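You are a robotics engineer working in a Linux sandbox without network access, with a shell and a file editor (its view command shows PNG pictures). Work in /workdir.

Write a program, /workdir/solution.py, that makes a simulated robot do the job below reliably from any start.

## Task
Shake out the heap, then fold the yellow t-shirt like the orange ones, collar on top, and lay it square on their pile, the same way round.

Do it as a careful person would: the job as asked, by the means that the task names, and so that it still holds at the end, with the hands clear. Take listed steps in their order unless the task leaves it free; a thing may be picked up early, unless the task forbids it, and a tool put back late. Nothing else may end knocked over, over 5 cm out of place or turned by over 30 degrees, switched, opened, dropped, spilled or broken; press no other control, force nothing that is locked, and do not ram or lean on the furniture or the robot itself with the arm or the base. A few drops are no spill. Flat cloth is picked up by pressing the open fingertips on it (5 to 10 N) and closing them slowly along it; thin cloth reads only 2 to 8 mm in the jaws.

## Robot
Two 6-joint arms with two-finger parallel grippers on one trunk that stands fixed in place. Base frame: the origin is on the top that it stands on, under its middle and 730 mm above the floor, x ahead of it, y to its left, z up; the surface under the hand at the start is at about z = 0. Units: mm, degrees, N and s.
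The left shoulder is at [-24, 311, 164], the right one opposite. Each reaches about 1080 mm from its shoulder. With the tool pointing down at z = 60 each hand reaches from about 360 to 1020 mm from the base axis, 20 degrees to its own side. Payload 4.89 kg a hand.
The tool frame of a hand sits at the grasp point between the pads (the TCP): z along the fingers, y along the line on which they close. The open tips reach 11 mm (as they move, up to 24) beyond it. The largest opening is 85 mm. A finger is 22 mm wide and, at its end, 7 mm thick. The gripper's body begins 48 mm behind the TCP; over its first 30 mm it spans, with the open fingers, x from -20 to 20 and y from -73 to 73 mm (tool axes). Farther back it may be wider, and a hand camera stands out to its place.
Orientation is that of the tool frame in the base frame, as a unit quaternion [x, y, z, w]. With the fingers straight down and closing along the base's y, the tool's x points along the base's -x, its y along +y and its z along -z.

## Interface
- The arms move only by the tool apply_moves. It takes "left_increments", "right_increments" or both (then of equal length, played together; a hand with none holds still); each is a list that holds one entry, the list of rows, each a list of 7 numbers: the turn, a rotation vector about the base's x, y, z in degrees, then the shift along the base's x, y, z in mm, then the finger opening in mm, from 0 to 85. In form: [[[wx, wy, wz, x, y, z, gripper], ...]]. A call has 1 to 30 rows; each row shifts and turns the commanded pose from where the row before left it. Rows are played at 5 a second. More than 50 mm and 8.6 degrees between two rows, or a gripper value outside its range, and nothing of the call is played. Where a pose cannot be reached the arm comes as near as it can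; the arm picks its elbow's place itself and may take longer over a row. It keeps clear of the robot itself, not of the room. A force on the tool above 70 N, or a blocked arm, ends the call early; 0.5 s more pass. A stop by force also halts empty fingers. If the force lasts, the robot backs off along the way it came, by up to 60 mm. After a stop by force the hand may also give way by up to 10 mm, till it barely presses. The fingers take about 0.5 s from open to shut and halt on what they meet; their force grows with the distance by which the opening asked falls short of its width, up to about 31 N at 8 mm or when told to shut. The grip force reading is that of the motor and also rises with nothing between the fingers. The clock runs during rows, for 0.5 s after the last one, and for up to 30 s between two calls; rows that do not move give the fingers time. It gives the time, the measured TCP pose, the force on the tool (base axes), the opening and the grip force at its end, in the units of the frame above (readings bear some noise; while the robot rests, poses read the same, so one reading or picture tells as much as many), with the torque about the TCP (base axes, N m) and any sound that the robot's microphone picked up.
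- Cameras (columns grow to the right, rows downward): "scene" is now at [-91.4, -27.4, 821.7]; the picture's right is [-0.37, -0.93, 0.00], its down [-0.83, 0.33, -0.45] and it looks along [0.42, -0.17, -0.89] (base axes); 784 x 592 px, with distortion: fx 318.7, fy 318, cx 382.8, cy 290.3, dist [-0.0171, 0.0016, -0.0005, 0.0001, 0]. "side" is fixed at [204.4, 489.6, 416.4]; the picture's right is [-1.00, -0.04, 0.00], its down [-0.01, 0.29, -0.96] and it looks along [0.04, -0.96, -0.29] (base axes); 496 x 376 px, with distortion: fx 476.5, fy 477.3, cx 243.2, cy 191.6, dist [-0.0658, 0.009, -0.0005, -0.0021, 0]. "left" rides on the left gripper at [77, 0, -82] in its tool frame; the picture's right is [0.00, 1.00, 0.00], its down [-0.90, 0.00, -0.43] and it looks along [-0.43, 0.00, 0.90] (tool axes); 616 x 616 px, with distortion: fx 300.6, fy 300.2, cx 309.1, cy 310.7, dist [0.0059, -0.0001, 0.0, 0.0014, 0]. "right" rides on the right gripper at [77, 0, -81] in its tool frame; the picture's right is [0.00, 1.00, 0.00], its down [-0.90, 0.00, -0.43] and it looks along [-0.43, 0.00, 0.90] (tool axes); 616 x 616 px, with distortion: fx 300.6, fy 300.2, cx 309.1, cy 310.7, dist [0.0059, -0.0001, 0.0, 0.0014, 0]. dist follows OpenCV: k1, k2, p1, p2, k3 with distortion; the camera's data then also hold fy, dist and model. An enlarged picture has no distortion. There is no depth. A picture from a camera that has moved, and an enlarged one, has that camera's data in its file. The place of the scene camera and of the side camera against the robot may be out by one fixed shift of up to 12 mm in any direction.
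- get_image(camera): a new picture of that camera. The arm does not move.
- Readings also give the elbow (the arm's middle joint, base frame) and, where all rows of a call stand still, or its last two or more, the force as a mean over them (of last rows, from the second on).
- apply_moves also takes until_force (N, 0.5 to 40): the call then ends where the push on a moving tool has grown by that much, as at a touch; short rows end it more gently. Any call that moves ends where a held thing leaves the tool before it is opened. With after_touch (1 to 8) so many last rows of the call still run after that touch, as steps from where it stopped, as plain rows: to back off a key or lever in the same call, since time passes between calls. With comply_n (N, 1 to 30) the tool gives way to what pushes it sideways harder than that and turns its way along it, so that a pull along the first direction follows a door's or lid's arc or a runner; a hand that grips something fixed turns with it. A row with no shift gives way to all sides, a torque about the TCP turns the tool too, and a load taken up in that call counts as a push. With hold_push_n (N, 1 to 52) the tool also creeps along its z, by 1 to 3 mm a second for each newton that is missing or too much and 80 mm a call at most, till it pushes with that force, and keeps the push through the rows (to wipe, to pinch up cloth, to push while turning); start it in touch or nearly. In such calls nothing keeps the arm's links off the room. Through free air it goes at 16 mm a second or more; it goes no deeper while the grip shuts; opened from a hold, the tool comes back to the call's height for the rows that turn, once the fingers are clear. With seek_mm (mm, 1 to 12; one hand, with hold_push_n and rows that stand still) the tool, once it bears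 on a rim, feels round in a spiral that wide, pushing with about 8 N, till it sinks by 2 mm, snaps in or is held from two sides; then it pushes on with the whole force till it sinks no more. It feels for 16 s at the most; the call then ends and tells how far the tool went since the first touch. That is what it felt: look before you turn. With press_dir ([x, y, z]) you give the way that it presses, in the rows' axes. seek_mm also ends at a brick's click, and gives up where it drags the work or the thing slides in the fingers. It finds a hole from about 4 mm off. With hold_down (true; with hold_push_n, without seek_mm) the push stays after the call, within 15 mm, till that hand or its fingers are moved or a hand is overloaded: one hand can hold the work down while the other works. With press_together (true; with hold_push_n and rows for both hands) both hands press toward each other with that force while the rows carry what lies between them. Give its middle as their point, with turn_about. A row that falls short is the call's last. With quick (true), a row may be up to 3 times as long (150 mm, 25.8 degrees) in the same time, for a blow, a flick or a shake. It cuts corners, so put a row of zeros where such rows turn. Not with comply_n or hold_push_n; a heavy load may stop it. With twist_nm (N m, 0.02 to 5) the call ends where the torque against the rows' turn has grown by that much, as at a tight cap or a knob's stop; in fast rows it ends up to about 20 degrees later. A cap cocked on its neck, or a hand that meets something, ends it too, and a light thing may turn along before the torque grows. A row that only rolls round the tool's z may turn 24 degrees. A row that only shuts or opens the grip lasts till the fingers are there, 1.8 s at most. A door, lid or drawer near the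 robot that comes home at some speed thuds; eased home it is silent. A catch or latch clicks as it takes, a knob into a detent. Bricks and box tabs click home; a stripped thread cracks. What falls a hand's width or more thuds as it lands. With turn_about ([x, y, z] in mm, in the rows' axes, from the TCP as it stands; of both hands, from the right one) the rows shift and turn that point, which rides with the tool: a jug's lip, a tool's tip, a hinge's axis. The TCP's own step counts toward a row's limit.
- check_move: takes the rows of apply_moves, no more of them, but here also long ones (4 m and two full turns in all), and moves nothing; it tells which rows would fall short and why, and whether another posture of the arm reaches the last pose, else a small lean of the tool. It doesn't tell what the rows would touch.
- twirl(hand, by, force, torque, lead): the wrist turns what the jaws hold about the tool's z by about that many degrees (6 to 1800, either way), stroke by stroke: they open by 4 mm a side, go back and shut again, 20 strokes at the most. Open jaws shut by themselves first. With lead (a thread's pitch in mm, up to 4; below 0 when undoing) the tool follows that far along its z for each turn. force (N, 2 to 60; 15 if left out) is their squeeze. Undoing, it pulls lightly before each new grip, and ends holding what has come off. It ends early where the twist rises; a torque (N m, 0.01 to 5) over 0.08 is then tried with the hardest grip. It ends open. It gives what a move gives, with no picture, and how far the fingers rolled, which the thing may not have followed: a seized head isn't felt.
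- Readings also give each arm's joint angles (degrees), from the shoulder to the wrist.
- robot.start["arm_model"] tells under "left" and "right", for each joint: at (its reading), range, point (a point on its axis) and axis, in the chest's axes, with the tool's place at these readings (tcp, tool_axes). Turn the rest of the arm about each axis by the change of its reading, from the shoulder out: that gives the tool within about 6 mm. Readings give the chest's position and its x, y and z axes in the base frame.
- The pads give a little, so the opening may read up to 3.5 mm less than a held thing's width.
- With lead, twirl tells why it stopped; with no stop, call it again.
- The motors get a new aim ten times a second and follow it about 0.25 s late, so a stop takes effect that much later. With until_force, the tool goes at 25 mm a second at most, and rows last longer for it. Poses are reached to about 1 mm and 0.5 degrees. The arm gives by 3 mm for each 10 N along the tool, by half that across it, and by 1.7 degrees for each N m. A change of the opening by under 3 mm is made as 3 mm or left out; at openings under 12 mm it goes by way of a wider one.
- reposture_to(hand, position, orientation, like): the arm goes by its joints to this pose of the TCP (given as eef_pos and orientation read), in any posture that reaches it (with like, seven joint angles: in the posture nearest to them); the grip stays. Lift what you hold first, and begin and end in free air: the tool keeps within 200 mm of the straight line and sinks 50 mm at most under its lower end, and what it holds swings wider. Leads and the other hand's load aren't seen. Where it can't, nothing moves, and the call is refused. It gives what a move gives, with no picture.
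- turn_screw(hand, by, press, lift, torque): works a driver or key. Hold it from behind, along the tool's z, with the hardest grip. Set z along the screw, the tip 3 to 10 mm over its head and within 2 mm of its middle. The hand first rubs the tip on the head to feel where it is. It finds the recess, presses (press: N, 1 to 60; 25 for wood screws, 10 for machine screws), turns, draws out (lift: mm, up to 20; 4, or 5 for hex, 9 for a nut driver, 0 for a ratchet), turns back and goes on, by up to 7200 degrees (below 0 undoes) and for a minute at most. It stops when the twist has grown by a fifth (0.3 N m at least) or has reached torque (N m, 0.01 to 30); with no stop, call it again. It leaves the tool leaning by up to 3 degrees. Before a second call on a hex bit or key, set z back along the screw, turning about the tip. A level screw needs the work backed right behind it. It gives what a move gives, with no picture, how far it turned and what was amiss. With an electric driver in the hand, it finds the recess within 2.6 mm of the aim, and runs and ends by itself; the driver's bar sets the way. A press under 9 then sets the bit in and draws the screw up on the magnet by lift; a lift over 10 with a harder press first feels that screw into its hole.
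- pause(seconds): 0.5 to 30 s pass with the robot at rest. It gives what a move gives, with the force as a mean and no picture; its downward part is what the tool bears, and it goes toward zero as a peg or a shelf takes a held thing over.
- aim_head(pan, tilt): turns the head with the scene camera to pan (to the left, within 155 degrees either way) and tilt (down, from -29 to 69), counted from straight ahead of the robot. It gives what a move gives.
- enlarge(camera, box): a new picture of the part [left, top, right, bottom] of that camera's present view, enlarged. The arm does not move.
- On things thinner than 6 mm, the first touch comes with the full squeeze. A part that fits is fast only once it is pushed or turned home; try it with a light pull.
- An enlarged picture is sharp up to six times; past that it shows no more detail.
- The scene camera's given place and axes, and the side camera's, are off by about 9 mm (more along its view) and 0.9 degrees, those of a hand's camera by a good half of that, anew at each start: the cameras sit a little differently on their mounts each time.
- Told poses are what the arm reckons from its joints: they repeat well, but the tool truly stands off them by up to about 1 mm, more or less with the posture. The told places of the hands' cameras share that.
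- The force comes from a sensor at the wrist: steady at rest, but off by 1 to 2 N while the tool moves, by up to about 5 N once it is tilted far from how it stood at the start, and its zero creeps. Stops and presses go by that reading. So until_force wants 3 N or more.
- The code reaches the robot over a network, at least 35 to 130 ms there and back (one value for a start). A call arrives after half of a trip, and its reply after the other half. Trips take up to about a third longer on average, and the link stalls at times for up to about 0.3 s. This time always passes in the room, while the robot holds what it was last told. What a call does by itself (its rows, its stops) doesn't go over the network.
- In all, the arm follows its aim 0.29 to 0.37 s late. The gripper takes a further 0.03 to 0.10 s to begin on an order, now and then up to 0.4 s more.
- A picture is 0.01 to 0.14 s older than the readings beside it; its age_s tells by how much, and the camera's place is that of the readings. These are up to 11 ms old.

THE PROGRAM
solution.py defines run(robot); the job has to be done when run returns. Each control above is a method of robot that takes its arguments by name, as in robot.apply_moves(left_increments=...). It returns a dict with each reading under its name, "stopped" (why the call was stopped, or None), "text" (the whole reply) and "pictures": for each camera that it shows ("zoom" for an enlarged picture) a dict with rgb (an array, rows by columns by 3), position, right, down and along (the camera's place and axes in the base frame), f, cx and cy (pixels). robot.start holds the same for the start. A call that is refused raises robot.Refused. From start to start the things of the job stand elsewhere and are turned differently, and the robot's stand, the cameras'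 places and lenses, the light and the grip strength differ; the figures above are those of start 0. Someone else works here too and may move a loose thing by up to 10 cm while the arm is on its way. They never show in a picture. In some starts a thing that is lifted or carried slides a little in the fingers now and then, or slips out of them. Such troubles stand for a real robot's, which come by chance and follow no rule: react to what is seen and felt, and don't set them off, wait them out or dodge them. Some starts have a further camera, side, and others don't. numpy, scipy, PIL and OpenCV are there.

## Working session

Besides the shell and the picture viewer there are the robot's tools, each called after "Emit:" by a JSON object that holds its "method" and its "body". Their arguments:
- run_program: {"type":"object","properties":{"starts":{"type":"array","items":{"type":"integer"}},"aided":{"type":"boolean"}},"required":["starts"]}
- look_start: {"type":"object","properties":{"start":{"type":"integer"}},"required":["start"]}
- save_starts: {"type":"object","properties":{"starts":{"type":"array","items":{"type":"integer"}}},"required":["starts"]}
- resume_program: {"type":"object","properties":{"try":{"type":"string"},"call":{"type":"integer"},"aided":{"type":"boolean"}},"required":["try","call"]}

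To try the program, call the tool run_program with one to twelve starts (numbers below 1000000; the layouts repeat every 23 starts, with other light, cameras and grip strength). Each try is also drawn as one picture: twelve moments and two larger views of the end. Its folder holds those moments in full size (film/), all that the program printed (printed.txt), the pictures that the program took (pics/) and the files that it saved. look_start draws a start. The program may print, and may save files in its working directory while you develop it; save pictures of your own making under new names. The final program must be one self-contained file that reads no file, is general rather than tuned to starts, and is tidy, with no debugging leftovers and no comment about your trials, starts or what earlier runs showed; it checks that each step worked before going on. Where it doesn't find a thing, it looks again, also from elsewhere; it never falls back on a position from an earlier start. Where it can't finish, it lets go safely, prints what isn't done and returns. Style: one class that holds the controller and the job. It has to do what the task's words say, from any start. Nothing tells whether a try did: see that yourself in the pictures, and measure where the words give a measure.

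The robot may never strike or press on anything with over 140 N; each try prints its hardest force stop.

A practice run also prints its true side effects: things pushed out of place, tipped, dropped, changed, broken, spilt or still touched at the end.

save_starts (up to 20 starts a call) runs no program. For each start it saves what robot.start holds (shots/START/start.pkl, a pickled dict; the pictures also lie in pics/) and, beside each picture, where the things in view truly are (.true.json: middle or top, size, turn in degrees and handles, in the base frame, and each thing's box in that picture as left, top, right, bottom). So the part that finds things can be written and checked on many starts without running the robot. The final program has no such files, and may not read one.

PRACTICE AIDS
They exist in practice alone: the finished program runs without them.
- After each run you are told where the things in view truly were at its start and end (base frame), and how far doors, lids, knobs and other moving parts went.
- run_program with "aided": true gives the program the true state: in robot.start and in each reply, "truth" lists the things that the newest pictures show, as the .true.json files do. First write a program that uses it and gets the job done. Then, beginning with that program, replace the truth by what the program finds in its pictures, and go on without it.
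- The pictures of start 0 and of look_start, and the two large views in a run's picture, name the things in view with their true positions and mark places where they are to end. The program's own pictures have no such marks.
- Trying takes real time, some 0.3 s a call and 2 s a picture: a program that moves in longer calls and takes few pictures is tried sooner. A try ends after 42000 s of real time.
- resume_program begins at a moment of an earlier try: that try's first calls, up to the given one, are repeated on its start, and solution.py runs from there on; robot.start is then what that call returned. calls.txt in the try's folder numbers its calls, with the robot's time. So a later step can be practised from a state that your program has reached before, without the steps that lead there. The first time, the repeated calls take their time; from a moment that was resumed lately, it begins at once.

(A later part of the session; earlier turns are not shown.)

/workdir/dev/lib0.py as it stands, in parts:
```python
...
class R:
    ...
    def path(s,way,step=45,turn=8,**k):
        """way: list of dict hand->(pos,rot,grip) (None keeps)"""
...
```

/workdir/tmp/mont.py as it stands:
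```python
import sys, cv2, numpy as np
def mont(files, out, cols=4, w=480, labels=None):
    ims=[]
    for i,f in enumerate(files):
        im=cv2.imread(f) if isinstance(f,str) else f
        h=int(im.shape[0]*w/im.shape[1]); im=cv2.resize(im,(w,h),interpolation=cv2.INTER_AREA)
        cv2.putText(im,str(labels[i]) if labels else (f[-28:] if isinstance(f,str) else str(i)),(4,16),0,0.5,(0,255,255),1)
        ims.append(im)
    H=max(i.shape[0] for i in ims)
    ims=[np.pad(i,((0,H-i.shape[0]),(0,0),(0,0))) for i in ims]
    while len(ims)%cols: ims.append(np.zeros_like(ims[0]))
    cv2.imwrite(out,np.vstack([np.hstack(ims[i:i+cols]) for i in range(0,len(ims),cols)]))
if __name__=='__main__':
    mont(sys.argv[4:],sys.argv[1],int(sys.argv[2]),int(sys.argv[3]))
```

View /workdir/tmp/m1.png

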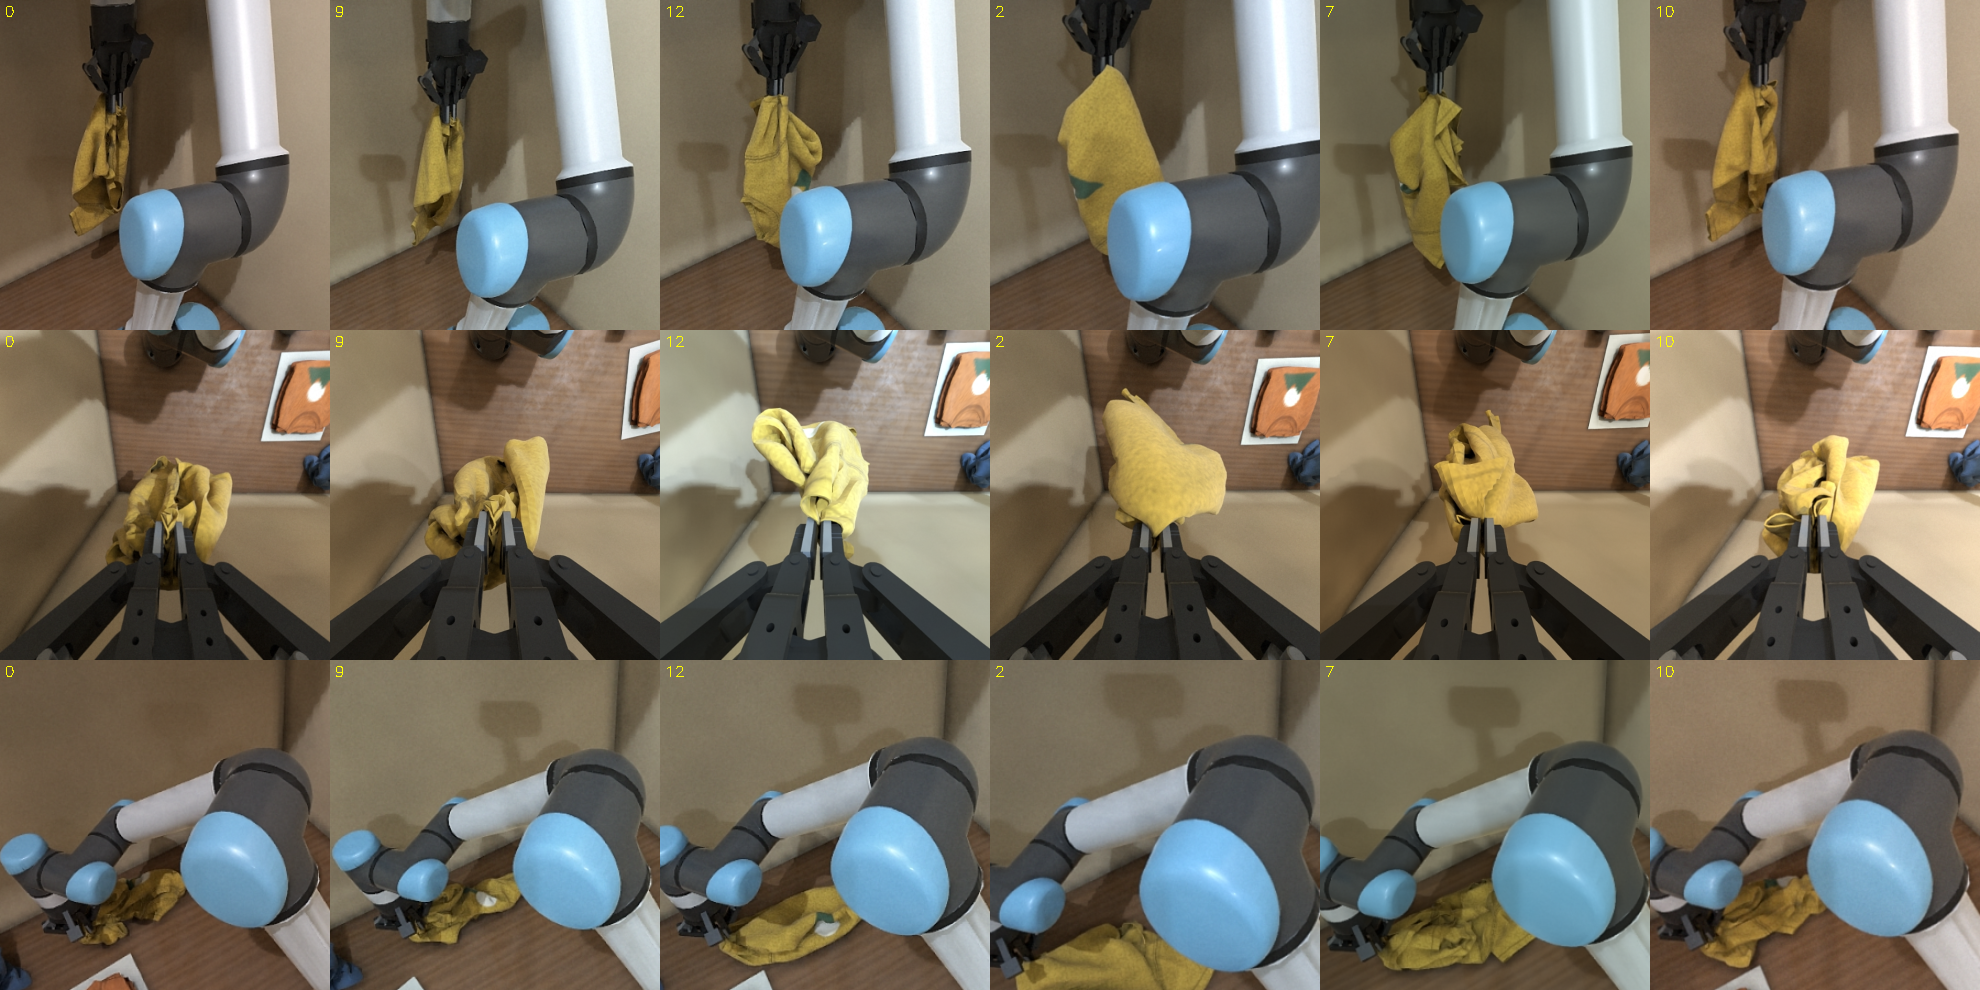

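```bash
cd /workdir; ls -la --time-style=full-iso runs/005_start15 runs/005_start0| grep -E "film|printed"; python3 - <<'E'
import sys; sys.path.insert(0,'tmp')
import cv2, glob
from mont import mont
ims=[];L=[]
for i in [0,2]:
    P=f'runs/005_start{i}/pics/'
    a=cv2.imread(P+'007_right.png'); ims.append(a[100:450,130:480]); L.append(i)
for i in [12]:
    P=f'runs/005_start{i}/pics/'
    a=cv2.imread(sorted(glob.glob(P+'*right.png'))[-1]); ims.append(a[120:420,130:430]); L.append(i)
for i in [12,7,10]:
    P=f'runs/005_start{i}/pics/'
    sc=sorted(glob.glob(P+'*scene.png')); 
    a=cv2.imread(sc[-2]); ims.append(cv2.resize(a[80:340,280:540],None,fx=3,fy=3,interpolation=cv2.INTER_CUBIC)); L.append(i)
ims=[cv2.resize(a,(600,600),interpolation=cv2.INTER_CUBIC) for a in ims]
mont(ims,'tmp/m1.png',3,600,L)
E
```

```text
drwxr-xr-x  2 agent agent   4096 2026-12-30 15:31:06.752361801 +0000 film
-rw-r--r--  1 agent agent 934026 1970-01-01 00:00:00.000000000 +0000 film.png
-rw-r--r--  1 agent agent   2864 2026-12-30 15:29:06.540357408 +0000 printed.txt
drwxr-xr-x  2 agent agent   4096 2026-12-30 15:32:05.188363937 +0000 film
-rw-r--r--  1 agent agent 865911 1970-01-01 00:00:00.000000000 +0000 film.png
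-rw-r--r--  1 agent agent   2871 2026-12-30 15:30:29.848360453 +0000 printed.txt
```

View /workdir/tmp/m1.png

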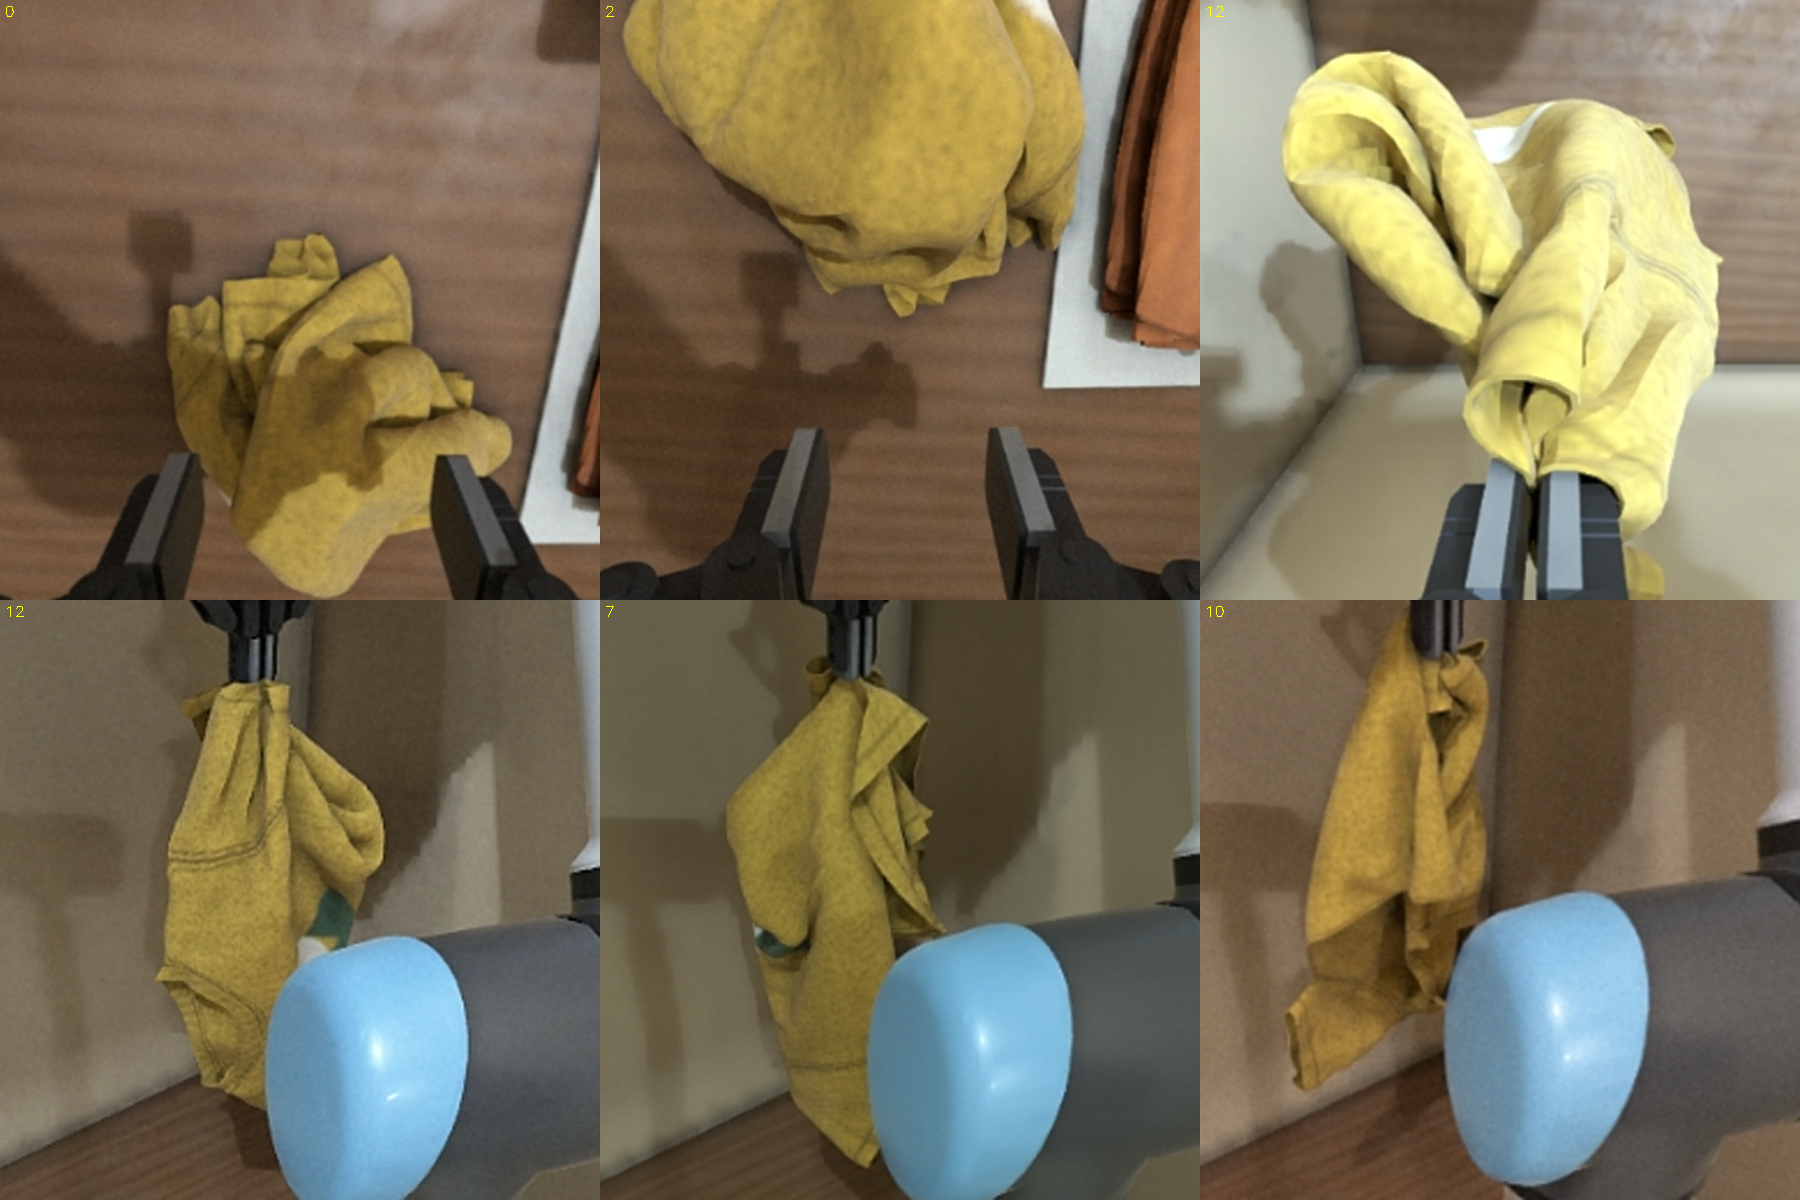

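```bash
cd /workdir
python3 - <<'E'
import sys; sys.path.insert(0,'tmp')
import cv2, glob, numpy as np
from mont import mont
fs=[f'runs/005_start{i}/pics/004_right.png' for i in (0,5,9,12,7,15)]+[f'runs/005_start{i}/pics/003_left.png' for i in (0,5,9,12,7,15)]
ims=[];sc=[]
for f in fs:
    a=cv2.imread(f); l=np.log(cv2.GaussianBlur(a.astype(np.float32),(0,0),1)+6)
    A=l[...,2]-l[...,1]; B=l[...,1]-l[...,0]
    ims.append(a)
    h,_,_=np.histogram2d(B.ravel(),A.ravel(),bins=200,range=[[-0.6,1.6],[-0.8,1.4]])
    h=cv2.applyColorMap((np.log1p(h)/np.log1p(h.max())*255).astype(np.uint8),cv2.COLORMAP_JET)
    h=cv2.resize(h,(616,616),interpolation=cv2.INTER_NEAREST)
    for v in (0,0.5,1):
        cv2.line(h,(int((v+0.8)/2.2*616),0),(int((v+0.8)/2.2*616),616),(255,255,255),1); cv2.line(h,(0,int((v+0.6)/2.2*616)),(616,int((v+0.6)/2.2*616)),(255,255,255),1)
    sc.append(h)
mont(ims[:6]+sc[:6]+ims[6:]+sc[6:],'tmp/m1.png',6,320)
E
```

```text
(no output)
```

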